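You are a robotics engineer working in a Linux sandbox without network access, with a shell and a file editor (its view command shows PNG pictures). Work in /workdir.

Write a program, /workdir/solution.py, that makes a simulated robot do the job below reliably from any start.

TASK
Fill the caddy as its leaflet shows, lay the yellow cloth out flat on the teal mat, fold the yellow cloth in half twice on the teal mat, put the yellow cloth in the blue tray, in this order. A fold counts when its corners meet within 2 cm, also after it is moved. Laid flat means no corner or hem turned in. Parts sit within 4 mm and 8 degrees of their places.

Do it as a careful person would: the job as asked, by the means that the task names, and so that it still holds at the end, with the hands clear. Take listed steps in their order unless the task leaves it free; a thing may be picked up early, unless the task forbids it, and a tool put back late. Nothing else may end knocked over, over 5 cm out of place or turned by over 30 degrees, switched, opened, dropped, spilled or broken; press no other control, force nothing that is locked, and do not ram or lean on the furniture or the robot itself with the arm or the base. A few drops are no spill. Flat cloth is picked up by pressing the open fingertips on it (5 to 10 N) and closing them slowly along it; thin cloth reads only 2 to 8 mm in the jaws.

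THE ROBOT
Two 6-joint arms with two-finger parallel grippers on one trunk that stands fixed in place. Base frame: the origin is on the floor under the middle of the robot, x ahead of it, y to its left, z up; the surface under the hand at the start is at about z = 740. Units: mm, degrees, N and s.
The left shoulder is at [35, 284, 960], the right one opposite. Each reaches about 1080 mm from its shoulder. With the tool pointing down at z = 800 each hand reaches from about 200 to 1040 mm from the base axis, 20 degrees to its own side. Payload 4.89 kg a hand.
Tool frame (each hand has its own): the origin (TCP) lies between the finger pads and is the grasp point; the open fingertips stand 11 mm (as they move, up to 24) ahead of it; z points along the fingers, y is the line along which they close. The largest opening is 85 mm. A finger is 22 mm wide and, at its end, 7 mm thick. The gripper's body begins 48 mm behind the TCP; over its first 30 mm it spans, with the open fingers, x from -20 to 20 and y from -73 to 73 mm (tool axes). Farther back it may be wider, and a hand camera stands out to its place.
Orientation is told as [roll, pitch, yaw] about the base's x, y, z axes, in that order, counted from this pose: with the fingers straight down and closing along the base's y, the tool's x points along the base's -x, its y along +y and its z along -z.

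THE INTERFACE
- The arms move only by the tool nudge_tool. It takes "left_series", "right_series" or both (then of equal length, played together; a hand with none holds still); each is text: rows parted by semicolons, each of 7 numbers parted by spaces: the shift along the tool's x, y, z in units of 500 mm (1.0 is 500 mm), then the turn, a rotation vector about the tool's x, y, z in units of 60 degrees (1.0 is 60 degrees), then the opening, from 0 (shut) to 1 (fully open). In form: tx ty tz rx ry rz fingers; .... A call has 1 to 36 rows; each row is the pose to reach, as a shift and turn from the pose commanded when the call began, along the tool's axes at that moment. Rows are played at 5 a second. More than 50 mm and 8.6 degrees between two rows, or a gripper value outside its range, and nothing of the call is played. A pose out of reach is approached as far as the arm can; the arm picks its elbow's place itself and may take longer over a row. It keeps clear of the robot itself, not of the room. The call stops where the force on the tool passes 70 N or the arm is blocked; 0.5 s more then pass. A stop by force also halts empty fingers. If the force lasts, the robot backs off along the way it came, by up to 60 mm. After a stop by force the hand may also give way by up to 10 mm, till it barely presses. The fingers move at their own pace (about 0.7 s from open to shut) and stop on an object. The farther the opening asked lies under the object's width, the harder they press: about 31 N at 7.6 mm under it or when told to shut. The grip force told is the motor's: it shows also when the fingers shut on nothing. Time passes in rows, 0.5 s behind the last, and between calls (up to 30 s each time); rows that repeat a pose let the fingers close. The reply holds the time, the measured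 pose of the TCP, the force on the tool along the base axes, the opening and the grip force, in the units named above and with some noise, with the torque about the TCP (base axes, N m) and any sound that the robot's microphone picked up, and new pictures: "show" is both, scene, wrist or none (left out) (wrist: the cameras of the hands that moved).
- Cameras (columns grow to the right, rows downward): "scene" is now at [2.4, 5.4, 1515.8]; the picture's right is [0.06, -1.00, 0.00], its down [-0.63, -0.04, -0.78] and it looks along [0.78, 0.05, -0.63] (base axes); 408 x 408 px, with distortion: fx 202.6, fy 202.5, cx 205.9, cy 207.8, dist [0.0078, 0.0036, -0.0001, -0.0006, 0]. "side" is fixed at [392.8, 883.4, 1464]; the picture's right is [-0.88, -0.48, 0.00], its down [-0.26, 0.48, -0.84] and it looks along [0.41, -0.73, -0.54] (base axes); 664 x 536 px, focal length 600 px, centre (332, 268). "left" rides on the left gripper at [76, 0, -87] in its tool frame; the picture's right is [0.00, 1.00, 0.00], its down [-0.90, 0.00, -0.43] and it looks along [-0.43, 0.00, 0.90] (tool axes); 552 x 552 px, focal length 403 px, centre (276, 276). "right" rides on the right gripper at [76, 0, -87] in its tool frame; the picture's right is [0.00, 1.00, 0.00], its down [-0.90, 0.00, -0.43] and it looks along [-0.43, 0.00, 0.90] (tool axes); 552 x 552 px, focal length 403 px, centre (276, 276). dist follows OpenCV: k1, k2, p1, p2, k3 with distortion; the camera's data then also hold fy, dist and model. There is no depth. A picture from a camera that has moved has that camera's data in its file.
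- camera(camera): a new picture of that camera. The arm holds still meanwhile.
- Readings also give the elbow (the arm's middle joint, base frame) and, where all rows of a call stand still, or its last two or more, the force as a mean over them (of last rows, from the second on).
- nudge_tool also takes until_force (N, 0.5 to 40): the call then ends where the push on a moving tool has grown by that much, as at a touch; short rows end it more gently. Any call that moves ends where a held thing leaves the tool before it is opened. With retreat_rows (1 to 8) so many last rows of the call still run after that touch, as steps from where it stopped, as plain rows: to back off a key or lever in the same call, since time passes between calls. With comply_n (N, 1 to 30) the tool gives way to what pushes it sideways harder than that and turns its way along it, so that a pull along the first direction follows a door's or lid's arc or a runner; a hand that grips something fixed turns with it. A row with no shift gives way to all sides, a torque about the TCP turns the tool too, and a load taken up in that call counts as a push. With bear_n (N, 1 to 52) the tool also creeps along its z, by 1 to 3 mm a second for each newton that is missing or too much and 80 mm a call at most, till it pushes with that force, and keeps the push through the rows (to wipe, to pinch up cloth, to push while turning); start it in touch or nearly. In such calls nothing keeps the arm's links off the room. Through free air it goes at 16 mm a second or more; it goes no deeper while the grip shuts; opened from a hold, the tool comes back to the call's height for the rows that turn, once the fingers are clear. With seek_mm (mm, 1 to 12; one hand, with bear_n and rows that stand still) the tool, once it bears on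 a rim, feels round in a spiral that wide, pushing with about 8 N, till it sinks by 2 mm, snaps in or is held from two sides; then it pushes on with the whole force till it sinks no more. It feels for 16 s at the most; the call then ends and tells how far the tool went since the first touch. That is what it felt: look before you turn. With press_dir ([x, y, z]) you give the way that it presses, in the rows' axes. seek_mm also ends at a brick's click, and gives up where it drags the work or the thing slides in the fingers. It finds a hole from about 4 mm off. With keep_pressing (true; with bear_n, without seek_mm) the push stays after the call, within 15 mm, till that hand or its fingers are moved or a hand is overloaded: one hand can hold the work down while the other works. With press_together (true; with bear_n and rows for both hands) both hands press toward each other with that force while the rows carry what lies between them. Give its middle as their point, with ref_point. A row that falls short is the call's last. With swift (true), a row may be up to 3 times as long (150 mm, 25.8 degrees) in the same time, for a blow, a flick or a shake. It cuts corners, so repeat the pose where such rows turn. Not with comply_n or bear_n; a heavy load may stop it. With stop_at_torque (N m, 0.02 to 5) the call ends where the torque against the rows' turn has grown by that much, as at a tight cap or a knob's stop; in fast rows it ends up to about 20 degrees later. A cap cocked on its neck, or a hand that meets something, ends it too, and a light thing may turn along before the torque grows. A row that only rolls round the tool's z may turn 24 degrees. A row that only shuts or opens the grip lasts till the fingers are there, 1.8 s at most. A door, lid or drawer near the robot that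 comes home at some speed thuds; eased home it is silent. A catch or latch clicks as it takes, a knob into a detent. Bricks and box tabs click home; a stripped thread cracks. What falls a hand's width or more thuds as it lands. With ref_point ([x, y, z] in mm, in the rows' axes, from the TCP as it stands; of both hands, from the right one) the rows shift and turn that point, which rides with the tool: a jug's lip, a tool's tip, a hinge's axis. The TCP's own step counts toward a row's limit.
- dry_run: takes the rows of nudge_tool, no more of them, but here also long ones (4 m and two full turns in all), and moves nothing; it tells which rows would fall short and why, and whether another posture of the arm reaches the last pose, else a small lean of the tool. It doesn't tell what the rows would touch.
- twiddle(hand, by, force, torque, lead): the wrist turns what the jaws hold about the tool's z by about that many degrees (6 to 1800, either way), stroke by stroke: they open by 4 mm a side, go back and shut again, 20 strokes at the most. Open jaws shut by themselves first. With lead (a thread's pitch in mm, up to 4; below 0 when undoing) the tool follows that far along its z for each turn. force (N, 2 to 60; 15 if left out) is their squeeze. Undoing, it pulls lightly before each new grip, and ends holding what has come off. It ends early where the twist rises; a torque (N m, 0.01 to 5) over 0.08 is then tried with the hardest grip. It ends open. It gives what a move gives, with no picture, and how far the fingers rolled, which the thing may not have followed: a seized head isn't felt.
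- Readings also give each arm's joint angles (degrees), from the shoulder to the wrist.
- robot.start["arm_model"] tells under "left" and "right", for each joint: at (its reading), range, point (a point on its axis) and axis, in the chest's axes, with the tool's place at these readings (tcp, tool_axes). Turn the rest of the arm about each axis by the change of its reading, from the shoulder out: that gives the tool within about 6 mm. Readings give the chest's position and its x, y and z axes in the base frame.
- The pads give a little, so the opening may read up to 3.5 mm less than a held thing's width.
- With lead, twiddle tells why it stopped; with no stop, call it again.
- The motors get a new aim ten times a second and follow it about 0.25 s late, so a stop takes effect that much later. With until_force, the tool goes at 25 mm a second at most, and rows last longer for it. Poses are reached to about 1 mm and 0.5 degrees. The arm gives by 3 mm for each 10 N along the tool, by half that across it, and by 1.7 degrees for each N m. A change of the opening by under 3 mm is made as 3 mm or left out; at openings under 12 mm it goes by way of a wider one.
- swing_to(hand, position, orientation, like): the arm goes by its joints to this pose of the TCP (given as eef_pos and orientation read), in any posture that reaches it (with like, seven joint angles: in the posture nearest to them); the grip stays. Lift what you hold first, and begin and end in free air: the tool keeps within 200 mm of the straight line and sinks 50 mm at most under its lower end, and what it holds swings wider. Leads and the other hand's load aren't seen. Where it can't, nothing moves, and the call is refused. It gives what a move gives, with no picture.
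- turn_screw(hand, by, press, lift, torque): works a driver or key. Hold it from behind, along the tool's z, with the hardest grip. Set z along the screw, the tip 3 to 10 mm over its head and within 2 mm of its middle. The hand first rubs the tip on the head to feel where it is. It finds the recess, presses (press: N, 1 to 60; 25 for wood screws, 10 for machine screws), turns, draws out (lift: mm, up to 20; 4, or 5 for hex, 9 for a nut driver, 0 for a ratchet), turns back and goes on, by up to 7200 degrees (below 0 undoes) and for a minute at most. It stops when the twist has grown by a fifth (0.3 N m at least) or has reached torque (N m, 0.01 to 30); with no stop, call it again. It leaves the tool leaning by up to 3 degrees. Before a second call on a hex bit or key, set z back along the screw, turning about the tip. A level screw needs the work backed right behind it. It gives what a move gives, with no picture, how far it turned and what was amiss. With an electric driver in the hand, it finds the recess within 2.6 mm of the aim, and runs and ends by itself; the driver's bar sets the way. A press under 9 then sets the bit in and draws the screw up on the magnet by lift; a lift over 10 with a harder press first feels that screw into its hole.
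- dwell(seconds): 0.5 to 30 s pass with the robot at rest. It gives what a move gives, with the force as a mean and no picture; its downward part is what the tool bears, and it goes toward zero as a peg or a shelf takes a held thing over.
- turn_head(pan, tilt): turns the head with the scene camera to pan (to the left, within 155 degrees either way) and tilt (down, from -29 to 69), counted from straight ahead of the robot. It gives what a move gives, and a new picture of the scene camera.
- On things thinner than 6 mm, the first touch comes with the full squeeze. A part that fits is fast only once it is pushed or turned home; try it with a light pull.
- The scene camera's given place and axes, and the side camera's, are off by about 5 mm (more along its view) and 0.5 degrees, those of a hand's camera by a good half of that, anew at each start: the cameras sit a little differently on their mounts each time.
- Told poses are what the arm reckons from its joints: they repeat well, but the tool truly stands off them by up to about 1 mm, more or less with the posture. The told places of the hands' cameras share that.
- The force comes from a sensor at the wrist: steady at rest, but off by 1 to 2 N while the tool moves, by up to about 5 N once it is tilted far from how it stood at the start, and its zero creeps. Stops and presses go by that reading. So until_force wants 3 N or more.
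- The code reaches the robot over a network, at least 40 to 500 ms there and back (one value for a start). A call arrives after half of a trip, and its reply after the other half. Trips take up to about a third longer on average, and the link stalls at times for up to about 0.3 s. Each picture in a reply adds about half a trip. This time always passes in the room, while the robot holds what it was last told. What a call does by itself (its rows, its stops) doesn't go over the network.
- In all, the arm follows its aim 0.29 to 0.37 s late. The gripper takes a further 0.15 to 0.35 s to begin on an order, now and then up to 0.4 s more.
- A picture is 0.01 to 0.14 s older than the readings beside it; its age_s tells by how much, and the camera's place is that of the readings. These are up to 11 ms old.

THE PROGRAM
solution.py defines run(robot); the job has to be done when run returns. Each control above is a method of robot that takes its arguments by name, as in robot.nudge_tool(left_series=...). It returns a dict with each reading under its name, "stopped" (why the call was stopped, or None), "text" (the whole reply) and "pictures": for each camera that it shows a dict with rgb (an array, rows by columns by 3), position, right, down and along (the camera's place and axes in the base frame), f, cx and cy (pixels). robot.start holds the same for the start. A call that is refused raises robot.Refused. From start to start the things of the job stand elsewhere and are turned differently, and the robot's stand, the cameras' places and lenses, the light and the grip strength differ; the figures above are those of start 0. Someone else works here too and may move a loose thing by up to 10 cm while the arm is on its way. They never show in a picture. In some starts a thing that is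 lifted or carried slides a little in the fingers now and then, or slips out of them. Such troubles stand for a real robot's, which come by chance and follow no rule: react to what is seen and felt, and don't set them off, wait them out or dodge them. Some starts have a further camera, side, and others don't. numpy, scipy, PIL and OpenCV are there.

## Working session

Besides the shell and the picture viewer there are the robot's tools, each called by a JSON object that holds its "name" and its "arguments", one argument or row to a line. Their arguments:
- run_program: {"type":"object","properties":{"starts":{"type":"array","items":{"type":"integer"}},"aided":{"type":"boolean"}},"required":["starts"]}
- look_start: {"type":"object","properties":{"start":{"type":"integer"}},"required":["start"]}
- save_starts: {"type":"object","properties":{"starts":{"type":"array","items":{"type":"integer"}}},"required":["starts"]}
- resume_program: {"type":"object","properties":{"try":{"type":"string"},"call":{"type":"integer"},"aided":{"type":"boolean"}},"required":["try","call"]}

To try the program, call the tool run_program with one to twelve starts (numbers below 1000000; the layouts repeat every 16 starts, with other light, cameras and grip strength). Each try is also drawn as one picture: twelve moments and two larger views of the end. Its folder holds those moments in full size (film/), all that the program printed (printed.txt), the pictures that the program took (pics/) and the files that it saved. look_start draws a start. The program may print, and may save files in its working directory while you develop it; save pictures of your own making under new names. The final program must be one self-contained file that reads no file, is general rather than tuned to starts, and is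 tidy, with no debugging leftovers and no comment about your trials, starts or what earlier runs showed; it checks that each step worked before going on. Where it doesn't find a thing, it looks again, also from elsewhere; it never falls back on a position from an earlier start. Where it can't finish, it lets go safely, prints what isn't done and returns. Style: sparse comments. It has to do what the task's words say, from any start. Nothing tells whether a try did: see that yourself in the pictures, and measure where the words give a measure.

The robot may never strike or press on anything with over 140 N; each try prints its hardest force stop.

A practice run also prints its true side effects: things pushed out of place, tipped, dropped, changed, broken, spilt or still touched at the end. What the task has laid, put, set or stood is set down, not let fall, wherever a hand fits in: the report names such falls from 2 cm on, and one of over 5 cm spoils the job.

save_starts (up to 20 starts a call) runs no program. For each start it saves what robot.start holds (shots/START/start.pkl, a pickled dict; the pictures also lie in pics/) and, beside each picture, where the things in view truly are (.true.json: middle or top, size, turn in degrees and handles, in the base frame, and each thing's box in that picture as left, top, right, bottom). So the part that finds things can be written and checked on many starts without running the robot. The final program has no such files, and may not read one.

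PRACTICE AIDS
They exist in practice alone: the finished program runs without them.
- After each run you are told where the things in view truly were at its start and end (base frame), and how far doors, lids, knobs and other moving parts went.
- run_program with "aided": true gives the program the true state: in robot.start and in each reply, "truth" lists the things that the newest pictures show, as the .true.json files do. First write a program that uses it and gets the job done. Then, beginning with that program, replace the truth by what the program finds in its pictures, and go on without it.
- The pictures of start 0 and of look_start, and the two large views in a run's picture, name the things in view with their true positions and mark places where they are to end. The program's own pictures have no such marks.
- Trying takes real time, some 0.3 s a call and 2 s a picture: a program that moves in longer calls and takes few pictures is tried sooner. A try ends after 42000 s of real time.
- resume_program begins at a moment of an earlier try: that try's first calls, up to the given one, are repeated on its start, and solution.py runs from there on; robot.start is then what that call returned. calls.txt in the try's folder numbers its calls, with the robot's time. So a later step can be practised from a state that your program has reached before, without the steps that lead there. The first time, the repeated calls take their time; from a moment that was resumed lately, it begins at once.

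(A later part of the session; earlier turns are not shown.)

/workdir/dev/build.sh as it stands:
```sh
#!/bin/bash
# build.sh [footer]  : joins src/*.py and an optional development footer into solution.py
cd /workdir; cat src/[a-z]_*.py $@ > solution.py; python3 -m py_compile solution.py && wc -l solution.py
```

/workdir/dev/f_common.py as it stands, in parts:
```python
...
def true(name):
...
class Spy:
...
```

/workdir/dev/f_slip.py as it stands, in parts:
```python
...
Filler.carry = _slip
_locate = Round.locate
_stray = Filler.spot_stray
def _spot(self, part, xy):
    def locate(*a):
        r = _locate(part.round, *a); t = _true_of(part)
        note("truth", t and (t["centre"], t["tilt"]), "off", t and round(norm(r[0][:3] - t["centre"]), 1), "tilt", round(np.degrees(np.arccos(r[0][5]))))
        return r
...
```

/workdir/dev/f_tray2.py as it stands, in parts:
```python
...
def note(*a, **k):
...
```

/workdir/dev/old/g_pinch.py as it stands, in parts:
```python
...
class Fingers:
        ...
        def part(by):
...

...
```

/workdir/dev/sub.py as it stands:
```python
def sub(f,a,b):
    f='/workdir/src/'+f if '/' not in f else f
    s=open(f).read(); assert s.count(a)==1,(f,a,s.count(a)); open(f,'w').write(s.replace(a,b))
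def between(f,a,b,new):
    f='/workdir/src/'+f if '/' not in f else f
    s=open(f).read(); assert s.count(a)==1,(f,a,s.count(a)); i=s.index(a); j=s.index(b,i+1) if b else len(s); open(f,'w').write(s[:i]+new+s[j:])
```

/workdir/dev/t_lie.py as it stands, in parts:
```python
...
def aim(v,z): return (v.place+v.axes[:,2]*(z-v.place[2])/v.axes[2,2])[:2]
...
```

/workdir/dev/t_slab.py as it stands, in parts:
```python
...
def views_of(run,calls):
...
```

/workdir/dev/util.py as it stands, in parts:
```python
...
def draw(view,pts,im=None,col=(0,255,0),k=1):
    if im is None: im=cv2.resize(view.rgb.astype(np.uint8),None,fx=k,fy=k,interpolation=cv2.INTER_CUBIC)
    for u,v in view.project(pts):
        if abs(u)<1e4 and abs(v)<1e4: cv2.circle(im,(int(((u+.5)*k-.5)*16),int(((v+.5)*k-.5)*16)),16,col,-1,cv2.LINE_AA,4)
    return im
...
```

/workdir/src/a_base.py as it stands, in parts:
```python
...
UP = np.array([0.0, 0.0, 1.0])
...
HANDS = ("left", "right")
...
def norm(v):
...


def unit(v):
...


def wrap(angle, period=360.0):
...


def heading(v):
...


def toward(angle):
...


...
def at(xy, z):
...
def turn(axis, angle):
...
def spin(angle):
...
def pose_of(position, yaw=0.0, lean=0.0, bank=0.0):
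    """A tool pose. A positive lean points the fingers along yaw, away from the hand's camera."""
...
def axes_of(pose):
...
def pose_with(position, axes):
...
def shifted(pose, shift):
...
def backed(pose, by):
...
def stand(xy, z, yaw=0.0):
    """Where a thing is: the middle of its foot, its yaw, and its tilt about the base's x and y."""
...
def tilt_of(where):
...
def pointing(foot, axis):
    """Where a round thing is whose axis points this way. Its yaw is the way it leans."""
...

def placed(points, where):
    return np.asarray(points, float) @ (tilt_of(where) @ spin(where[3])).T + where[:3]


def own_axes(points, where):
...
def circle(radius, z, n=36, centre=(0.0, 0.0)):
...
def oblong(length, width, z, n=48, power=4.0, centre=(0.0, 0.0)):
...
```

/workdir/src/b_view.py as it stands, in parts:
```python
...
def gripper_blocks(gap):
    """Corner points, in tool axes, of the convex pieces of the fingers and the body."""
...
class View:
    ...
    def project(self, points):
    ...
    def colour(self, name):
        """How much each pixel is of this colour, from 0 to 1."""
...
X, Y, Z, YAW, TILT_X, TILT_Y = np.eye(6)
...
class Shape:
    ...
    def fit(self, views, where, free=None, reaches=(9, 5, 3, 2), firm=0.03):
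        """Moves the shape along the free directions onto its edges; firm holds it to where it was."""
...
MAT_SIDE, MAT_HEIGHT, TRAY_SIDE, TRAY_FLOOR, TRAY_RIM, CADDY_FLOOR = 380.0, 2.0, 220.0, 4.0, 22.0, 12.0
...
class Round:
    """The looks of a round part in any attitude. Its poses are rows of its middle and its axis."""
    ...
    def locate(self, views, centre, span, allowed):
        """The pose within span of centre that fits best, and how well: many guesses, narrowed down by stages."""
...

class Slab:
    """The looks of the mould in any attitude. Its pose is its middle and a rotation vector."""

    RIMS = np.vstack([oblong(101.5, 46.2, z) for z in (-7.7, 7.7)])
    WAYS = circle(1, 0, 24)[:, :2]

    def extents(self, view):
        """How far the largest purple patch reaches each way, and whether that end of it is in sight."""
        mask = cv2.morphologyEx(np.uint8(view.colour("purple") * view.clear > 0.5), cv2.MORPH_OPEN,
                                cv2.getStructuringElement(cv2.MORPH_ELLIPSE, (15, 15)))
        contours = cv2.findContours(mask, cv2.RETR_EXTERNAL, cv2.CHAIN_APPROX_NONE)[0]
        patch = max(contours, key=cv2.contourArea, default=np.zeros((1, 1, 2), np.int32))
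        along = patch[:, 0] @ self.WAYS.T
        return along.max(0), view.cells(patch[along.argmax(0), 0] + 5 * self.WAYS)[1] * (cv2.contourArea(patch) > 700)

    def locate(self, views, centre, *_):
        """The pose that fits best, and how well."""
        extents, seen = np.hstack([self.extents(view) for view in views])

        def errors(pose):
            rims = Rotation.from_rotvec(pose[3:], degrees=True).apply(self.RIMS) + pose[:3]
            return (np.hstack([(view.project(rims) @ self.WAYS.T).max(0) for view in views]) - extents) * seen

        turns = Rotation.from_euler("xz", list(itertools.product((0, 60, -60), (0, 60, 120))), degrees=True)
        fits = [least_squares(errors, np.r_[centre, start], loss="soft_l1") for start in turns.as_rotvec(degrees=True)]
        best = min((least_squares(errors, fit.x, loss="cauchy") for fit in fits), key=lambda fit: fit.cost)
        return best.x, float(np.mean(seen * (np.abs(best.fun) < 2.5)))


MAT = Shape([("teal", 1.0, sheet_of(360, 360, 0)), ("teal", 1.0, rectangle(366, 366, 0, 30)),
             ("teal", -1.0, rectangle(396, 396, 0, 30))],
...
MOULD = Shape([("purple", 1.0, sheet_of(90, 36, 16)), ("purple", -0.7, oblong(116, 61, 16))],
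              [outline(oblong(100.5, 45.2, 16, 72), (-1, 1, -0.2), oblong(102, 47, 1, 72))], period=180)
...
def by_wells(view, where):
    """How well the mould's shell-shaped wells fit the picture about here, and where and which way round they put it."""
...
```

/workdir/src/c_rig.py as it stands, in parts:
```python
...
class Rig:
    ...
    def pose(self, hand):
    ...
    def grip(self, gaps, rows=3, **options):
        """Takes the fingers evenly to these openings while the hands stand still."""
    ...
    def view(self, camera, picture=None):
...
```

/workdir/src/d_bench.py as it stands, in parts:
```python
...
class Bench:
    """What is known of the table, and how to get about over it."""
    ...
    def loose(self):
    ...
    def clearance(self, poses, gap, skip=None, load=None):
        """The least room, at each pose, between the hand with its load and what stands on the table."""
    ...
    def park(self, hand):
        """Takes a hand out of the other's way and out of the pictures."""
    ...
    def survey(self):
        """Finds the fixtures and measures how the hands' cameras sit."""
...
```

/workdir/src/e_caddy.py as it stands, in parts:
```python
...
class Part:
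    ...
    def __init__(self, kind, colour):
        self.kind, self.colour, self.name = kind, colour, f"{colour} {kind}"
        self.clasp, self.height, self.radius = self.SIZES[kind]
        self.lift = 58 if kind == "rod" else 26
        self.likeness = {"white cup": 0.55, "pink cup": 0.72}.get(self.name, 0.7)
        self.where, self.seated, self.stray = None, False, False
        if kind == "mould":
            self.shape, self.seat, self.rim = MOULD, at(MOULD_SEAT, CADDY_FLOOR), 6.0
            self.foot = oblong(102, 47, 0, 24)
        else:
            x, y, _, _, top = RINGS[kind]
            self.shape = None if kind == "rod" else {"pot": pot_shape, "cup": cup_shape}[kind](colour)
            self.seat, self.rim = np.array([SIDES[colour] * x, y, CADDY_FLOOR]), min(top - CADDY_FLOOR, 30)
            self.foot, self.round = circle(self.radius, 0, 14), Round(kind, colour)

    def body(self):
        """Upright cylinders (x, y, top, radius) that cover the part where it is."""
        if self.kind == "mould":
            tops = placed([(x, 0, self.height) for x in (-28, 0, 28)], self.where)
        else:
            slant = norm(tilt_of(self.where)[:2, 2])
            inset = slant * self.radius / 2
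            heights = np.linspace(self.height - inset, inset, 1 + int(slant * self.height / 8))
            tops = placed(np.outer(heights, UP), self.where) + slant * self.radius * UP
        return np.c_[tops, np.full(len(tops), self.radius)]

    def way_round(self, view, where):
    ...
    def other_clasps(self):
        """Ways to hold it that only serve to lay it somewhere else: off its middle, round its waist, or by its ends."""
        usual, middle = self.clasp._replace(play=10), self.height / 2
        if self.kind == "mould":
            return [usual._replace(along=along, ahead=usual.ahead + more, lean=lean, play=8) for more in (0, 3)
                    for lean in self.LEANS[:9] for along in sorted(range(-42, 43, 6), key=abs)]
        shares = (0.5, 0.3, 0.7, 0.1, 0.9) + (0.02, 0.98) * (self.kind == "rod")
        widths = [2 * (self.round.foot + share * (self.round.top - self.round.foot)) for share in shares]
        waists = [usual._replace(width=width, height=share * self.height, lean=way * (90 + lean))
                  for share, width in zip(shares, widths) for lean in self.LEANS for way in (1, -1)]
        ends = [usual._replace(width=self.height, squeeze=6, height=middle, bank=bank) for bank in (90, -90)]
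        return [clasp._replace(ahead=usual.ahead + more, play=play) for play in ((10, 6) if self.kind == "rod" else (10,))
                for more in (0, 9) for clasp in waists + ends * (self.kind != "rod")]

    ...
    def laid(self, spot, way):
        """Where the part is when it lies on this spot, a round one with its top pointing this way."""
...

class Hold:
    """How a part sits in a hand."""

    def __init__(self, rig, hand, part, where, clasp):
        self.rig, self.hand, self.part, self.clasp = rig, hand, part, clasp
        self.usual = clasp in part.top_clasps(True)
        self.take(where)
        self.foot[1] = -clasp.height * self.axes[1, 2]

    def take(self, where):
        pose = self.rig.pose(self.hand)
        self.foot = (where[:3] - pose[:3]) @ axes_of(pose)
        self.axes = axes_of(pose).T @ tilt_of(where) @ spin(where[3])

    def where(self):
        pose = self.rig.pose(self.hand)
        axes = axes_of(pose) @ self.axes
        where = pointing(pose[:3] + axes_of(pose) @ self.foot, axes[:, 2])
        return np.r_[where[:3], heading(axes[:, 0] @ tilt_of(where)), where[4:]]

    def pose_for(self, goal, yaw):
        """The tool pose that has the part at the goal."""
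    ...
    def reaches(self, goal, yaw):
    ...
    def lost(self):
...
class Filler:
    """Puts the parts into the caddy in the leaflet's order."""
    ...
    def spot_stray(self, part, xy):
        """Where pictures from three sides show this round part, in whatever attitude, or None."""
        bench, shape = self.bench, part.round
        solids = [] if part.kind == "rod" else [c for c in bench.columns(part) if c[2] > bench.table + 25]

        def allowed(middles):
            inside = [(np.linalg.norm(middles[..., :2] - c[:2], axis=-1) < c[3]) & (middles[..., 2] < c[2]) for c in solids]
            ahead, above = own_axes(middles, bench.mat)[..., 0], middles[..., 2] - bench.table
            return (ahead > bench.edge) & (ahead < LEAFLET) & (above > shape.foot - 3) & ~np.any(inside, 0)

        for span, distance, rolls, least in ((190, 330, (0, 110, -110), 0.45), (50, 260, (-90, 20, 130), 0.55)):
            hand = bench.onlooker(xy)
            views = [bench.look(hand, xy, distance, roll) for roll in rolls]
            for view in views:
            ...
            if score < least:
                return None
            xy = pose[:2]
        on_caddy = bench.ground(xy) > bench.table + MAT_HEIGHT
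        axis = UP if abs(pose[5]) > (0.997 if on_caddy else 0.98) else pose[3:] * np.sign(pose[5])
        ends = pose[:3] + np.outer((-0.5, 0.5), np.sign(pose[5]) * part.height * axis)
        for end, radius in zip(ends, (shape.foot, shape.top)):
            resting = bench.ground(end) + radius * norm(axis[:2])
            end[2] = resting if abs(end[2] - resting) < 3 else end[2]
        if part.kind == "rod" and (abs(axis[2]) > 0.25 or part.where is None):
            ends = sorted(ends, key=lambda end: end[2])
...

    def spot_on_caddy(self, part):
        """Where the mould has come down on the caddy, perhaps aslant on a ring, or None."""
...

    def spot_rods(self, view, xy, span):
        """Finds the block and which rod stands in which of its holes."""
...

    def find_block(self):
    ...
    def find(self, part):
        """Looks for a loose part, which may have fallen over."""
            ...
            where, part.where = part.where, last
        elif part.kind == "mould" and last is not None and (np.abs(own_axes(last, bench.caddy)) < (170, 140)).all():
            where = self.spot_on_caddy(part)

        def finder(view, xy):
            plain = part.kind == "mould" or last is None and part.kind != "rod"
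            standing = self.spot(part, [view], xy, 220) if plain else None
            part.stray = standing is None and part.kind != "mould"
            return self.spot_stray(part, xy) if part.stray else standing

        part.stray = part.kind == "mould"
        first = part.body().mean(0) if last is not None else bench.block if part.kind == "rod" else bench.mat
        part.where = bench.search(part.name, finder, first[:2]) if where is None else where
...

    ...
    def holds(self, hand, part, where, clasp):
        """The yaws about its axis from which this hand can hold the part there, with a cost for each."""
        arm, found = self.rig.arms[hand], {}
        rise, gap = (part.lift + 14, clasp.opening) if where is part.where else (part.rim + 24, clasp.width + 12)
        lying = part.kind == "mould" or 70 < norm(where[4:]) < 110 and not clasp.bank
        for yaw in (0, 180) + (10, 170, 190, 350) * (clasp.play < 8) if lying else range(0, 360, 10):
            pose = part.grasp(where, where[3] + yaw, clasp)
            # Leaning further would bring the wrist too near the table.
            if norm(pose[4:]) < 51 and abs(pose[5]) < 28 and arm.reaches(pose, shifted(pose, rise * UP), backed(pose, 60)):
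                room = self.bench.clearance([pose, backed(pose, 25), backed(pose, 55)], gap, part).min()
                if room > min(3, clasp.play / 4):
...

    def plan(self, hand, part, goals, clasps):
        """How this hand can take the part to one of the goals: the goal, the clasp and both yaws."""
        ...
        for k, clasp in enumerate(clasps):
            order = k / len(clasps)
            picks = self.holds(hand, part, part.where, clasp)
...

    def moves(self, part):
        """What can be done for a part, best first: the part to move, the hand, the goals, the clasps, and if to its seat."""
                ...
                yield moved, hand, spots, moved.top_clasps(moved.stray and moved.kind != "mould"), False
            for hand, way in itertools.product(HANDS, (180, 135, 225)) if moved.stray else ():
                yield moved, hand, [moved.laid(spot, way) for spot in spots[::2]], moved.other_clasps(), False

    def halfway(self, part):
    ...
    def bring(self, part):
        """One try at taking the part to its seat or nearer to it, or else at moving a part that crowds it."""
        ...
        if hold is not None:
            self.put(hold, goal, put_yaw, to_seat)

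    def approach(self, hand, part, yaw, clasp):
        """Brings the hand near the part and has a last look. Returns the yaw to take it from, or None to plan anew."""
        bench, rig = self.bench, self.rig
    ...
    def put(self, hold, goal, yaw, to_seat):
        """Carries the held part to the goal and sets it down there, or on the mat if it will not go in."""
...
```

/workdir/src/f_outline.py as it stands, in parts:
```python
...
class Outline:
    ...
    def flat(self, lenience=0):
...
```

View /workdir/out/m.png

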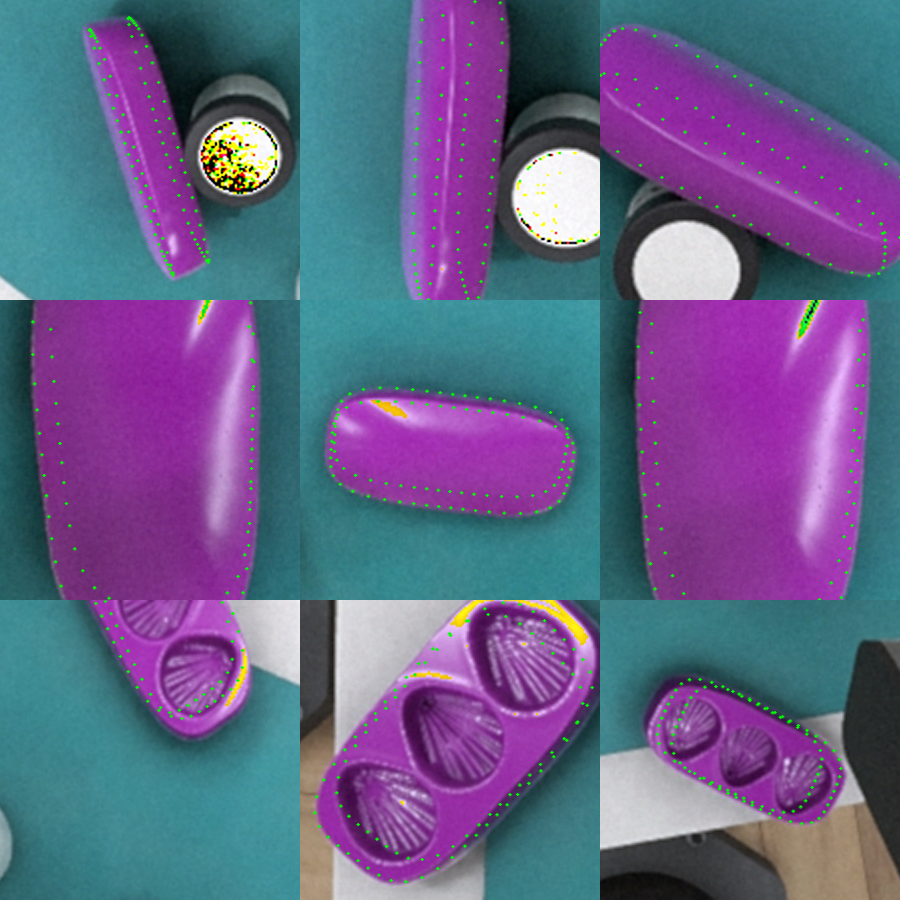

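```bash
cd /workdir/dev; python3 - <<'E'
from sub import *
sub('b_view.py','''        mask = cv2.morphologyEx(np.uint8(view.colour("purple") * view.clear > 0.5), cv2.MORPH_OPEN,
                                cv2.getStructuringElement(cv2.MORPH_ELLIPSE, (15, 15)))
''','''        red, green, blue = cv2.split(view.smooth)
        mask = np.uint8((np.minimum(red, blue) > 1.06 * green + 8) * (blue > 0.85 * red) * view.clear)
        for operation, size in ((cv2.MORPH_CLOSE, 5), (cv2.MORPH_OPEN, 15)):
            mask = cv2.morphologyEx(mask, operation, cv2.getStructuringElement(cv2.MORPH_ELLIPSE, (size, size)))
''')
sub('./util.py','view.rgb.astype(np.uint8),None,fx=k','view.rgb.clip(0,255).astype(np.uint8),None,fx=k')
E
python3 t_slab.py | tail -3
cat > t_slab2.py <<'E'
from t_slab import *
for s in range(78,102):
    run=f"{'068' if s<90 else '073'}_start{s}"
    l=next(l for l in open(f'/workdir/runs/{run}/log.txt') if 'bring purple' in l); w=np.array([float(x) for x in re.findall(r'-?[\d.]+',l.split('[')[2])])
    n=int(open(f'/workdir/runs/{run}/log.txt').readline().split()[0][1:])
    V=[v for v in views_of(run,range(n-10,n)) if Slab().extents(v)[1].mean()>.7][:3]
    if len(V)<2: continue
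    p,sc=Slab().locate(V,at(aim(V[0],740),740)); R=Rotation.from_rotvec(p[3:],degrees=True).as_matrix()
    print(s,len(V),p[:3]-w[:3]-8*UP,round(np.degrees(np.arccos(abs(R[2,2]))),1),round(wrap(heading(R[:,0])-w[3],180),1),round(sc,2),[round(float(by_wells(v,w)[0]),2) for v in V])
V=views_of('073_start90',range(159,166)); print([round(float(by_wells(v,stand((748.3,-35.3),743,58))[0]),2) for v in V])
E
python3 t_slab2.py
```

```text
3 [733.  -25.8 765.6] [-69.5  -1.7  57.7] 0.96 0.2
3 [748.  -35.7 752.2] [ 3.   2.6 58. ] 1.0 0.2
3 [623.2 -85.7 752.4] [ 9.  -8.1 51.2] 0.76 0.2
78 2 [0.8 0.7 1.1] 5.0 -0.1 1.0 [0.55, 0.5]
79 2 [ 1.5  0.1 -0.3] 4.2 -1.2 1.0 [0.5, 0.6]
80 3 [-0.1  0.3  2.2] 4.4 -0.3 0.97 [0.72, 0.68, 0.66]
81 3 [ 0.9  1.  -2.5] 3.3 -0.3 1.0 [0.63, 0.59, 0.63]
82 2 [1.2 1.1 0.6] 14.8 2.3 1.0 [0.59, 0.6]
83 2 [ 0.  -0.1  2.4] 7.3 -0.3 1.0 [0.67, 0.6]
84 2 [-0.   0.8  0.7] 19.9 -2.6 1.0 [0.64, 0.68]
85 3 [ 0.9  2.5 -2.4] 17.4 -0.1 0.82 [0.56, 0.59, 0.5]
86 2 [ 1.6  0.6 -0.4] 11.9 -2.2 0.98 [0.62, 0.58]
87 3 [ 1.5 -0.1 -1.5] 2.4 -0.0 0.94 [0.64, 0.67, 0.6]
88 2 [ 0.4  1.8 -0.3] 9.2 0.5 0.9 [0.72, 0.61]
89 2 [ 0.3 -0.2  1.6] 20.8 -2.5 1.0 [0.6, 0.5]
90 3 [-0.6 -1.3  0.4] 13.3 -2.2 0.88 [0.52, 0.49, 0.63]
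91 2 [0.4 0.2 2. ] 14.7 3.2 1.0 [0.6, 0.61]
92 2 [ 1.5  0.8 -1.6] 15.3 -0.6 1.0 [0.6, 0.61]
93 3 [ 0.8  0.  -2.5] 9.7 -0.0 0.99 [0.65, 0.67, 0.61]
94 2 [0.4 0.5 1.7] 5.9 -0.3 1.0 [0.65, 0.6]
95 2 [ 2.   0.3 -0.8] 4.3 -1.7 1.0 [0.6, 0.58]
96 3 [0.  0.4 1.7] 3.5 -0.2 0.93 [0.56, 0.58, 0.62]
97 3 [ 0.7  0.5 -1.8] 2.9 -0.2 1.0 [0.63, 0.6, 0.62]
98 2 [0.7 0.6 2. ] 13.2 3.4 1.0 [0.57, 0.64]
99 2 [ 0.7 -0.3  1. ] 6.7 -0.3 1.0 [0.52, 0.63]
100 2 [-0.6  0.4  2.6] 16.3 -2.5 1.0 [0.54, 0.59]
101 3 [ 1.   2.3 -2.9] 18.8 0.1 0.83 [0.6, 0.6, 0.61]
[0.03, 0.04, 0.03]
```

View /workdir/out/m.png

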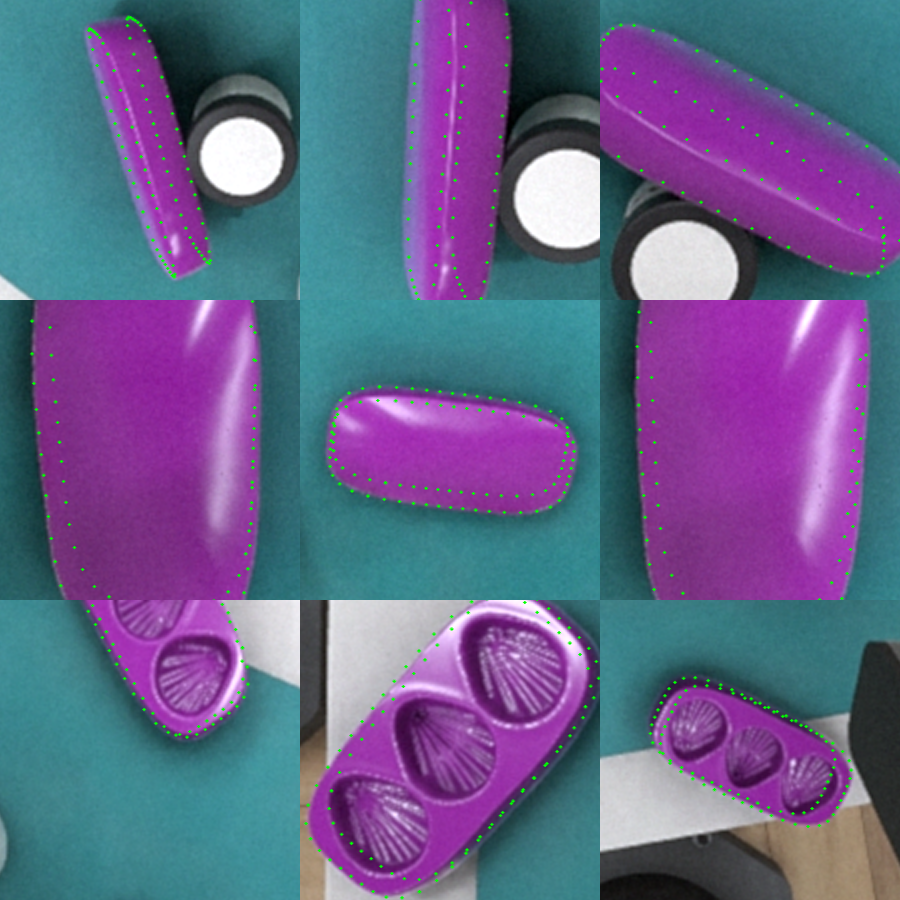

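```bash
cd /workdir/dev; cat > t_slab3.py <<'E'
from t_slab import *
D=[]
for s in range(78,102):
    run=f"{'068' if s<90 else '073'}_start{s}"
    l=next(l for l in open(f'/workdir/runs/{run}/log.txt') if 'bring purple' in l); w=np.array([float(x) for x in re.findall(r'-?[\d.]+',l.split('[')[2])])
    n=int(open(f'/workdir/runs/{run}/log.txt').readline().split()[0][1:])
    D+=[(v,w,*Slab().extents(v)) for v in views_of(run,range(n-10,n)) if Slab().extents(v)[1].mean()>.7]
def err(x):
    R=np.vstack([oblong(x[0],x[1],z,power=x[4]) for z in x[2:4]])
    return np.hstack([((v.project(placed(R,w))@Slab.WAYS.T).max(0)-e)*s for v,w,e,s in D])
r=least_squares(err,[101.5,46.2,.3,15.7,4],loss='cauchy'); print(r.x,np.percentile(r.fun,[5,25,50,75,95]))
E
python3 t_slab3.py
```

```text
[102.3  47.1   5.   16.    3.3] [-1.1 -0.4  0.   0.5  1.4]
```

```bash
cd /workdir/dev; cat >> t_slab3.py <<'E'
import inspect
src=open('/workdir/src/b_view.py').read(); src=src[src.index('class Slab'):src.index('MAT = Shape')]
for cond in ('(np.minimum(red, blue) > 1.06 * green + 3)','(np.minimum(red, blue) > 1.12 * green + 1)','((red + blue) / 2 > 1.15 * green + 3) * (red > 0.95 * green)','((red + blue) / 2 > 1.15 * green + 2) * (red > 0.85 * green)','((red + blue) / 2 > 1.1 * green + 4) * (red > 0.8 * green)'):
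    ns=dict(N); exec(src.replace('(np.minimum(red, blue) > 1.06 * green + 8)',cond),ns); S=ns['Slab']()
    D=[(v,w,*S.extents(v)) for v,w,_,_ in D]
    r=least_squares(err,[101.5,46.2,.3,15.7,4],loss='cauchy'); print(cond,r.x,np.percentile(r.fun,[.5,5,25,50,75,95,99.5]))
E
python3 t_slab3.py
```

```text
[102.3  47.1   5.   16.    3.3] [-1.1 -0.4  0.   0.5  1.4]
(np.minimum(red, blue) > 1.06 * green + 3) [102.5  47.4   4.6  16.1   3.3] [-2.  -1.1 -0.4  0.   0.5  1.4  4.1]
(np.minimum(red, blue) > 1.12 * green + 1) [102.4  47.3   4.7  16.    3.3] [-2.  -1.2 -0.4  0.   0.4  1.5  3.9]
((red + blue) / 2 > 1.15 * green + 3) * (red > 0.95 * green) [103.   48.    4.2  15.9   3.3] [-1.8 -1.1 -0.4  0.   0.4  1.4  3.9]
((red + blue) / 2 > 1.15 * green + 2) * (red > 0.85 * green) [103.   48.    3.9  15.9   3.3] [-1.9 -1.1 -0.4  0.   0.4  1.4  3.9]
((red + blue) / 2 > 1.1 * green + 4) * (red > 0.8 * green) [103.2  48.2   3.9  15.9   3.3] [-1.8 -1.1 -0.4 -0.   0.5  1.4  4. ]
```

```bash
cd /workdir/dev; python3 - <<'E'
from sub import *
sub('b_view.py','RIMS = np.vstack([oblong(101.5, 46.2, z) for z in (-7.7, 7.7)])','RIMS = np.vstack([oblong(102.3, 47.3, z, power=3.3) for z in (-6.7, 6.7)])')
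sub('b_view.py','np.uint8((np.minimum(red, blue) > 1.06 * green + 8) * (blue > 0.85 * red) * view.clear)','np.uint8((red + blue > 2.3 * green + 6) * (red > 0.9 * green) * (blue > 0.85 * red) * view.clear)')
sub('b_view.py','''            return (np.hstack([(view.project(rims) @ self.WAYS.T).max(0) for view in views]) - extents) * seen
''','''            own = np.hstack([(view.project(rims) @ self.WAYS.T).max(0) for view in views])
            return np.r_[(own - extents) * seen, np.maximum(centre[2] + 1 - rims[:, 2], 0)]
''')
sub('b_view.py','np.r_[centre, start]','np.r_[centre + 25 * UP, start]')
sub('b_view.py','(np.abs(best.fun) < 2.5)','(np.abs(best.fun[:len(seen)]) < 2.5)')
E
python3 t_slab.py | tail -3; python3 t_slab2.py | cut -d'[' -f1,2 | paste - - 
```

```text
3 [733.1 -25.2 767.9] [-62.7   1.   57.7] 1.0 0.2
3 [747.2 -36.4 754.3] [ 2.   1.2 58. ] 0.97 0.1
3 [624.5 -84.8 754.1] [ 6.7 -3.6 51.8] 0.76 0.2
78 2 [-0.4  0.3  2.9] 0.4 0.1 1.0 	79 2 [ 0.4 -0.5  0.9] 0.4 0.4 1.0 
80 3 [-0.6 -0.1  2.6] 0.4 0.0 0.96 	81 3 [0.4 0.8 2.2] 3.1 -0.2 1.0 
82 2 [-0.1  0.2  2.5] 0.5 -0.3 1.0 	83 2 [-0.8 -0.3  3.6] 0.9 -0.1 1.0 
84 2 [-1.1 -0.4  3.7] 1.9 -0.1 1.0 	85 3 [0.8 0.8 0.6] 1.9 0.6 0.83 
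86 2 [ 0.6 -0.3  1.1] 2.2 0.4 1.0 	87 3 [0.6 0.5 0.2] 2.4 0.3 0.93 
88 2 [-0.1  0.   2. ] 0.9 -0.7 0.9 	89 2 [-0.6  0.1  3.4] 2.4 -0.6 1.0 
90 3 [ 0.3 -0.7  1.3] 1.6 -1.2 0.93 	91 2 [-0.8  0.   3.6] 2.2 -0.1 1.0 
92 2 [ 0.2 -0.6  1.1] 1.1 0.3 1.0 	93 3 [-0.1  0.7  1.9] 2.6 0.1 1.0 
94 2 [-0.8  0.2  3.2] 2.2 -0.1 1.0 	95 2 [ 1.1 -0.4  0.6] 0.3 0.3 1.0 
96 3 [-0.4  0.3  1.6] 2.0 0.0 0.94 	97 3 [-0.2  0.5  1.1] 4.6 -0.2 1.0 
98 2 [-0.6 -0.5  4.4] 1.9 0.6 1.0 	99 2 [-0.  -0.4  2.4] 0.4 -0.1 1.0 
100 2 [-1.4 -0.6  4.7] 1.7 -0.1 1.0 	101 3 [0.8 0.6 0.6] 2.9 0.5 0.86 
[0.03, 0.04, 0.03]	
```

```bash
cd /workdir/dev; python3 - <<'E'
from sub import *
sub('b_view.py','for z in (-6.7, 6.7)])','for z in (-7.2, 7.2)])')
sub('a_base.py','''def placed(points, where):
    return np.asarray(points, float) @ (tilt_of(where) @ spin(where[3])).T + where[:3]
''','''def frame_of(where):
    return tilt_of(where) @ spin(where[3])


def framed(foot, frame):
    where = pointing(foot, frame[:, 2])
    return np.r_[foot, heading(frame[:, 0] @ tilt_of(where)), where[4:]]


def placed(points, where):
    return np.asarray(points, float) @ frame_of(where).T + where[:3]
''')
F='e_caddy.py'
sub(F,'''            self.foot = oblong(102, 47, 0, 24)
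''','''            self.foot, self.solid = oblong(102, 47, 0, 24), Slab()
''')
sub(F,'''            tops = placed([(x, 0, self.height) for x in (-28, 0, 28)], self.where)
        else:
            slant = norm(tilt_of(self.where)[:2, 2])
            inset = slant * self.radius / 2
            heights = np.linspace(self.height - inset, inset, 1 + int(slant * self.height / 8))
            tops = placed(np.outer(heights, UP), self.where) + slant * self.radius * UP
        return np.c_[tops, np.full(len(tops), self.radius)]
''','''            frame = np.abs(frame_of(self.where))
            radius = self.radius * norm(frame[:2, 1]) + 8 * frame[2, 1]
            middles = [(x * (53 - radius), 0, 8) for x in np.linspace(-1, 1, 7)]
            tops = placed(middles, self.where) + frame[2] @ (radius, 23.5, 8) * UP
        else:
            radius, slant = self.radius, norm(tilt_of(self.where)[:2, 2])
            heights = np.linspace(self.height - slant * radius / 2, slant * radius / 2, 1 + int(slant * self.height / 8))
            tops = placed(np.outer(heights, UP), self.where) + slant * radius * UP
        return np.c_[tops, np.full(len(tops), radius)]
''')
between(F,'''        usual, middle = self.clasp._replace(play=10), self.height / 2
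''','''class Hold:''','''        usual = self.clasp._replace(play=10)
        ends = [usual._replace(width=self.height, squeeze=6, height=self.height / 2, bank=bank) for bank in (90, -90)]
        if self.kind == "mould":
            sides = [usual._replace(lean=lean, ahead=usual.ahead + more) for more in (0, 3) for lean in self.LEANS[:9]]
            sides += [usual._replace(lean=180 + lean, height=9.0) for lean in self.LEANS]
            return ([clasp._replace(along=along, play=8) for clasp in sides for along in sorted(range(-42, 43, 6), key=abs)]
                    + [clasp._replace(along=along, play=16) for along in (0, 30, -30) for clasp in ends])
        shares = (0.5, 0.3, 0.7, 0.1, 0.9) + (0.02, 0.98) * (self.kind == "rod")
        widths = [2 * (self.solid.foot + share * (self.solid.top - self.solid.foot)) for share in shares]
        waists = [usual._replace(width=width, height=share * self.height, lean=way * (90 + lean))
                  for share, width in zip(shares, widths) for lean in self.LEANS for way in (1, -1)]
        return [clasp._replace(ahead=usual.ahead + more, play=play) for play in ((10, 6) if self.kind == "rod" else (10,))
                for more in (0, 9) for clasp in waists + ends * (self.kind != "rod")]

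    def grasp(self, where, yaw, clasp):
        axes, tilt = axes_of(pose_of((0, 0, 0), yaw, clasp.lean, clasp.bank)), tilt_of(where)
        height = clasp.height - 11 * abs(axes[2, 0]) * np.sign(axes[2, 2]) * (self.kind == "mould")
        grasp = backed(pose_with(placed((clasp.along, 0, height), where), tilt @ axes), clasp.ahead)
        # The fingertips go no lower than the part does.
        underside = placed(self.solid.base, where)[:, 2].min() + min(0.0, self.height * tilt[2, 2])
        tips = grasp[2] + (np.vstack(gripper_blocks(clasp.width)[:2]) @ (tilt @ axes)[2]).min()
        return shifted(grasp, max(0.0, underside + 0.5 - tips) * UP)

    def rests(self, spots):
        """Lists of ways to lay the part on these spots, the best list first."""
        if self.kind == "mould":
            # Let go aslant on its end or its side, it falls flat. Failing that, it stays upside down for now.
            aslant = [(yaw, 63, 51.0) for yaw in (0, 180)] + [(yaw, 52, 23.5) for yaw in (90, 270)]
            return ([np.r_[spot[:3] + half * (X[:3] - turn(Y[:3], tilt)[:, 0]), yaw, 0, tilt]
                     for spot in spots for yaw, tilt, half in [(yaw, 0, 0.0) for yaw in (0, 90, 270)] + aslant],
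                    [np.r_[spot[:3] + self.height * UP, yaw, 0, 180] for spot in spots for yaw in (90, 270)])
        foot, flare = self.solid.foot, self.solid.top - self.solid.foot
        return [[pointing(spot[:3] + at(-self.height / 2 * toward(way), foot), at(self.height * toward(way), flare))
                 for spot in spots] for way in (180, 135, 225)]


''')
sub(F,'self.foot, self.round = circle','self.foot, self.solid = circle')
sub(F,'axes_of(pose).T @ tilt_of(where) @ spin(where[3])','axes_of(pose).T @ frame_of(where)')
sub(F,'''        axes = axes_of(pose) @ self.axes
        where = pointing(pose[:3] + axes_of(pose) @ self.foot, axes[:, 2])
        return np.r_[where[:3], heading(axes[:, 0] @ tilt_of(where)), where[4:]]
''','''        return framed(pose[:3] + axes_of(pose) @ self.foot, axes_of(pose) @ self.axes)
''')
sub(F,'''        """Where pictures from three sides show this round part, in whatever attitude, or None."""
        bench, shape = self.bench, part.round
''','''        """Where pictures from three sides show this part, in whatever attitude, or None."""
        bench, shape = self.bench, part.solid
''')
sub(F,'''            xy = pose[:2]
        on_caddy = bench.ground(xy) > bench.table + MAT_HEIGHT
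''','''            xy = pose[:2]
        return self.mould_at(pose, views) if part.kind == "mould" else self.round_at(pose, part)

    def round_at(self, pose, part):
        """Where a round part is that the pictures show at this pose."""
        bench, shape = self.bench, part.solid
        on_caddy = bench.ground(pose) > bench.table + MAT_HEIGHT
''')
between(F,'''    def spot_on_caddy(self, part):''','''    def spot_rods(''','''    def mould_at(self, pose, views):
        """Where the mould is that the pictures show at this pose. Its wells tell which face is up."""
        frame, ground = Rotation.from_rotvec(pose[3:], degrees=True).as_matrix(), self.bench.ground(pose)
        frame[:, 1:] *= np.sign(frame[2, 2])
        where = framed(pose[:3] - UP - 8 * frame[:, 2], frame)
        if frame[2, 2] > 0.7:
            where = MOULD.fit(views, where, np.eye(6), (5, 3, 2), firm=0.3)
        if where[2] < ground + 3 and norm(where[4:]) < 8:
            where = stand(where, ground, where[3])
        match, fitted = by_wells(max(views, key=lambda view: unit(view.place - where[:3]) @ frame[:, 2]), where)
        note("mould", where, round(match, 2))
        return fitted if match > 0.2 else framed(placed(16 * UP, where), frame_of(where) * (1, -1, -1))

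''')
between(F,'''        elif part.kind == "mould" and last is not None and''','''        first = part.body().mean(0)''','''
        def finder(view, xy):
            standing = self.spot(part, [view], xy, 220) if last is None and part.kind != "rod" else None
            part.stray = standing is None
            return self.spot_stray(part, xy) if part.stray else standing

        part.stray = False
''')
sub(F,'''        lying = part.kind == "mould" or 70 < norm(where[4:]) < 110 and not clasp.bank
''','''        lying = (part.kind == "mould" or 70 < norm(where[4:]) < 110) and not clasp.bank
''')
sub(F,'''            # Leaning further would bring the wrist too near the table.
            if norm(pose[4:]) < 51 and abs(pose[5]) < 28 and arm.reaches(pose, shifted(pose, rise * UP), backed(pose, 60)):
                room = self.bench.clearance(''','''            # Leaning further would bring the wrist too near the table, unless it is before the table's edge.
            free = pose[2] > bench.table + 65 and own_axes(backed(pose, 230), bench.mat)[0] < bench.edge
            lean, bank = (72 if free else 51, 46) if part.kind == "mould" else (51, 28)
            if norm(pose[4:]) < lean and abs(pose[5]) < bank and arm.reaches(pose, shifted(pose, rise * UP), backed(pose, 60)):
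                room = bench.clearance(''')
sub(F,'''        arm, found = self.rig.arms[hand], {}
''','''        bench, arm, found = self.bench, self.rig.arms[hand], {}
''')
sub(F,'''            for hand, way in itertools.product(HANDS, (180, 135, 225)) if moved.stray else ():
                yield moved, hand, [moved.laid(spot, way) for spot in spots[::2]], moved.other_clasps(), False
''','''            for goals, hand in itertools.product(moved.rests(spots[::2]), HANDS) if moved.stray else ():
                yield moved, hand, goals, moved.other_clasps(), False
''')
sub(F,'''            self.put(hold, goal, put_yaw, to_seat)
''','''            self.put(hold, goal, put_yaw, to_seat)
        if moved is not part and part.stray:
            self.find(part)
''')
sub(F,'placed(self.solid.base, where)[:, 2].min()','placed(self.base, where)[:, 2].min()')
sub(F,'''            self.foot, self.solid = oblong(102, 47, 0, 24), Slab()
''','''            self.foot, self.solid = oblong(102, 47, 0, 24), Slab()
            self.base = self.foot
''')
sub(F,'''            self.foot, self.solid = circle(self.radius, 0, 14), Round(kind, colour)
''','''            self.foot, self.solid = circle(self.radius, 0, 14), Round(kind, colour)
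            self.base = circle(self.solid.foot, 0)
''')
sub('./f_slip.py','''_locate = Round.locate
''','')
s=open('f_slip.py').read().replace('r = _locate(part.round, *a)','r = type(part.solid).locate(part.solid, *a)').replace('part.round','part.solid').replace('round(np.degrees(np.arccos(r[0][5])))','round(np.degrees(np.arccos(np.clip(r[0][5],-1,1))))'); open('f_slip.py','w').write(s)
E
grep -n "\.round\b" ../src/*.py | grep -v "round(" ; python3 t_plan.py
cat > t_plan2.py <<'E'
from t_plan import *
rng=np.random.default_rng(int(sys.argv[1]) if sys.argv[1:] else 0)
for lay in range(16):
    print(lay,end=' ')
    for tilt,z in ((180,16),(90,23.5),(115,28),(50,18),(35,13.5),(145,27)):
        f,b,p=bench(lay,0); w=p.where; yaw=w[3]; p.stray=True
        p.where=np.r_[w[:2],w[2]+z,yaw,tilt*toward(yaw)]; t=time.time(); pl=None
        for moved,hand,goals,cl,to_seat in f.moves(p):
            pl=f.plan(hand,moved,goals,cl)
            if pl: break
        print('| NONE' if not pl else '| crowd' if moved is not p else f"| {hand[0]}{'S' if to_seat else ''} g{pl[0][5]:.0f} a{pl[1].along:.0f} l{pl[1].lean:.0f} b{pl[1].bank:.0f}",f'{time.time()-t:.0f}s',end=' ',flush=True)
    print()
E
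timeout 400 python3 t_plan2.py
```

```text
0 lS0 lS0 lS0 lS17 lS0 lS0 lS0 
1 lm-17 lS0 lS0 lS0 lS0 lS0 lS0 
2 lS0 lS0 lS9 lS0 lS0 lS0 lS0 
3 lS0 lS0 lS9 lS0 lS0 lS0 lS0 
4 lS0 lS0 lS0 lS0 lS0 lS0 lS0 
5 lS0 lS0 lS9 lS0 lS0 lS0 lS0 
6 lS9 lS0 lS0 lS0 lS9 lS-9 lS-9 
7 lS0 lS0 lS9 lS0 lS0 lS0 lS0 
8 lS0 lS0 lS9 lS0 lS0 lS0 lS0 
9 lS17 lS0 lS0 lS0 lS0 lS0 lS0 
10 lS0 lS0 lS0 lS0 lS17 lS-9 lS-9 
11 rm9 lS0 lS25 lS9 rS17 lS0 lS0 
12 lS0 lS0 lS9 lS0 lS0 lS0 lS0 
13 lS0 lS0 lS0 lS9 lS9 lS0 lS0 
14 lS0 lS0 lS0 lS0 lS0 lS0 lS0 
15 lS0 lS0 lS9 lS0 lS9 lS0 lS0 
0 | l g63 a42 l133 b0 2s | l g52 a-30 l0 b90 3s | r g52 a30 l0 b-90 3s | l g52 a-30 l0 b90 3s | r g0 a0 l25 b0 0s | l g180 a24 l180 b0 7s 
1 | l g180 a42 l180 b0 3s | l g52 a30 l0 b-90 1s | l g52 a30 l0 b-90 3s | l g52 a30 l0 b-90 1s | lS g0 a0 l0 b0 0s | l g180 a42 l171 b0 2s 
2 | r g63 a-36 l133 b0 3s | l g52 a0 l0 b-90 2s | l g52 a-30 l0 b-90 3s | l g52 a30 l0 b-90 1s | lS g0 a0 l9 b0 0s | l g180 a42 l189 b0 1s 
3 | l g180 a-24 l180 b0 6s | l g52 a-30 l0 b90 3s | l g52 a-30 l0 b90 3s | l g52 a0 l0 b90 3s | lS g0 a0 l0 b0 0s | l g180 a0 l205 b0 3s 
4 | l g180 a0 l180 b0 6s | l g52 a0 l0 b90 2s | NONE 1s | l g52 a-30 l0 b90 2s | NONE 1s | l g180 a-42 l180 b0 6s 
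5 | l g180 a42 l180 b0 6s | l g52 a30 l0 b-90 2s | l g52 a30 l0 b-90 2s | l g52 a30 l0 b-90 3s | lS g0 a0 l-17 b0 0s | l g180 a42 l180 b0 4s 
6 | l g63 a-42 l133 b0 2s | l g52 a30 l0 b-90 3s | l g52 a30 l0 b-90 2s | crowd 1s | lS g0 a0 l-25 b0 0s | crowd 1s 
7 | r g63 a-42 l133 b0 4s | l g52 a0 l0 b-90 2s | l g52 a-30 l0 b-90 2s | l g52 a30 l0 b-90 2s | lS g0 a0 l9 b0 0s | l g180 a42 l180 b0 5s 
8 | l g180 a42 l180 b0 9s | l g52 a30 l0 b-90 3s | l g52 a30 l0 b-90 3s | l g52 a30 l0 b-90 3s | r g0 a0 l25 b0 0s | l g180 a42 l180 b0 7s 
9 | l g180 a18 l189 b0 3s | l g52 a30 l0 b90 3s | l g52 a-30 l0 b90 3s | r g52 a30 l0 b90 3s | l g0 a0 l-25 b0 0s | r g180 a24 l180 b0 3s 
10 | l g63 a42 l133 b0 3s | l g52 a-30 l0 b90 3s | l g52 a-30 l0 b90 3s | r g52 a30 l0 b90 3s | lS g0 a0 l0 b0 0s | r g180 a36 l180 b0 4s 
11 | r g180 a-30 l180 b0 3s | r g52 a-30 l0 b-90 3s | l g52 a-30 l0 b90 1s | NONE 1s | r g0 a0 l0 b0 0s | NONE 1s 
12 | l g180 a-42 l180 b0 4s | l g52 a-30 l0 b90 3s | l g52 a30 l0 b90 3s | l g52 a-30 l0 b90 3s | lS g0 a0 l17 b0 0s | l g180 a-42 l180 b0 4s 
13 | l g63 a-42 l133 b0 3s | l g52 a30 l0 b-90 3s | l g52 a0 l0 b-90 3s | l g52 a30 l0 b-90 3s | r g0 a0 l0 b0 0s | l g180 a42 l180 b0 8s 
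14 | l g180 a36 l180 b0 5s | l g52 a30 l0 b-90 3s | l g52 a-30 l0 b-90 3s | l g52 a30 l0 b-90 2s | r g0 a0 l25 b0 0s | l g180 a42 l180 b0 2s 
15 | l g63 a42 l133 b0 2s | l g52 a30 l0 b90 3s | l g52 a-30 l0 b90 3s | crowd 1s | lS g0 a0 l33 b0 0s | crowd 2s 
```

```bash
cd /workdir/dev; python3 - <<'E'
from sub import *
F='e_caddy.py'
sub(F,'''            return ([clasp._replace(along=along, play=8) for clasp in sides for along in sorted(range(-42, 43, 6), key=abs)]
                    + [clasp._replace(along=along, play=16) for along in (0, 30, -30) for clasp in ends])
''','''            askew = [clasp._replace(bank=clasp.bank + more, play=26) for clasp in ends + sides[::18] for more in (25, -25)]
            return ([clasp._replace(along=along, play=8) for clasp in sides for along in range(-42, 43, 6)]
                    + [clasp._replace(along=along, play=16) for along in (0, 30, -30) for clasp in ends] + askew)
''')
sub(F,'order = k / len(clasps)','order = k / len(clasps) + abs(clasp.along) / 20 + 5 * (clasp.bank % 90 > 0)')
E
timeout 500 python3 t_plan2.py | sed -n '1p;3p;5p;12p'
cat > f_mould.py <<'E'
_carry = Filler.carry; _rng = np.random.default_rng(); _todo = ["part", "part", "part", "caddy", "caddy"]
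def _tm():
    t = true("three-well mould"); return t and (t["centre"], t["tilt"], t["yaw"])
def _slip(self, hold, goal):
    bench, rig, part, hand = self.bench, self.rig, hold.part, hold.hand
    if _todo and part.kind == "mould" and (np.abs(own_axes(goal, bench.caddy)) < (130, 100)).all() and not hold.lost():
        what = _todo.pop(0); yaw = hold.where()[3]
        for _ in range(200):
            if what == "part":
                o = _rng.choice([p for p in bench.loose() if p is not part]); y = yaw + _rng.uniform(-40, 40)
                w = stand(o.where[:2] + (o.radius + _rng.uniform(2, 16)) * toward(y + _rng.choice([-90, 90]) + _rng.normal(0, 35)), o.where[2] + o.height + 22, y)
            else:
                w = stand(placed([_rng.uniform(-110, 110), _rng.uniform(-80, 80), 0], bench.caddy), bench.table + 66, yaw + _rng.uniform(-40, 40))
            if rig.arms[hand].reaches(hold.pose_for(w, 0), spare=15): break
        _carry(self, hold, hold.pose_for(w, 0)); rig.grip({hand: 60}, rows=1)
        note("DROPPED", what); return not hold.lost()
    return _carry(self, hold, goal)
Filler.carry = _slip
_at = Filler.mould_at
def _mould_at(self, pose, views):
    w = _at(self, pose, views); t = _tm()
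    note("truth", t, "off", t and placed(8 * UP, w) - t[0], "tilt", round(norm(w[4:])), round(wrap(w[3]))); return w
Filler.mould_at = _mould_at
def run(robot):
    try:
        bench = Bench(Spy(robot)); views = bench.survey(); f = Filler(bench)
        note(bench.rig.mounts, bench.mat, bench.caddy, bench.tray, bench.edge)
        bench.park("right")
        for part in bench.parts[:5]: part.where = f.spot(part, views, bench.mat[:2], 300)
        f.find_block()
        for part in bench.parts:
            if part.where is None: f.find(part)
        part = bench.parts[0]; part.stray = True
        part.where = framed(placed(16 * UP, part.where), frame_of(part.where) * (1, -1, -1))
        flip = Filler.mould_at
        def fake(self, pose, views):
            w = flip(self, pose, views)
            if norm(w[4:]) > 20: Filler.mould_at = flip; return w
            return framed(placed(16 * UP, w), frame_of(w) * (1, -1, -1))
        Filler.mould_at = fake
        for _ in range(24):
            if not part.seated: f.bring(part)
        bench.park("left"); note("DONE", part.seated)
    except Exception:
        note(_tb.format_exc()); print(_tb.format_exc()[-200:])
E
cd ..; dev/build.sh dev/f_common.py dev/f_mould.py
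```

```text
0 | l g63 a42 l133 b0 3s | l g52 a0 l0 b90 3s | r g52 a0 l0 b90 4s | l g52 a0 l0 b90 4s | r g0 a0 l25 b0 0s | l g180 a0 l180 b0 7s 
2 | r g63 a-18 l227 b0 4s | l g52 a0 l0 b-90 2s | l g52 a0 l0 b-90 2s | l g52 a30 l0 b-90 2s | lS g0 a0 l9 b0 0s | l g180 a12 l180 b0 2s 
4 | l g180 a0 l180 b0 5s | l g52 a0 l0 b90 2s | l g180 a0 l180 b25 2s | l g52 a0 l0 b90 2s | l g52 a0 l0 b65 1s | l g180 a0 l180 b0 5s 
11 | r g180 a0 l189 b0 3s | r g52 a0 l0 b-90 3s | l g52 a-30 l0 b90 1s | r g0 a0 l0 b-25 4s | r g0 a0 l0 b0 0s | NONE 1s 
2436 solution.py
```

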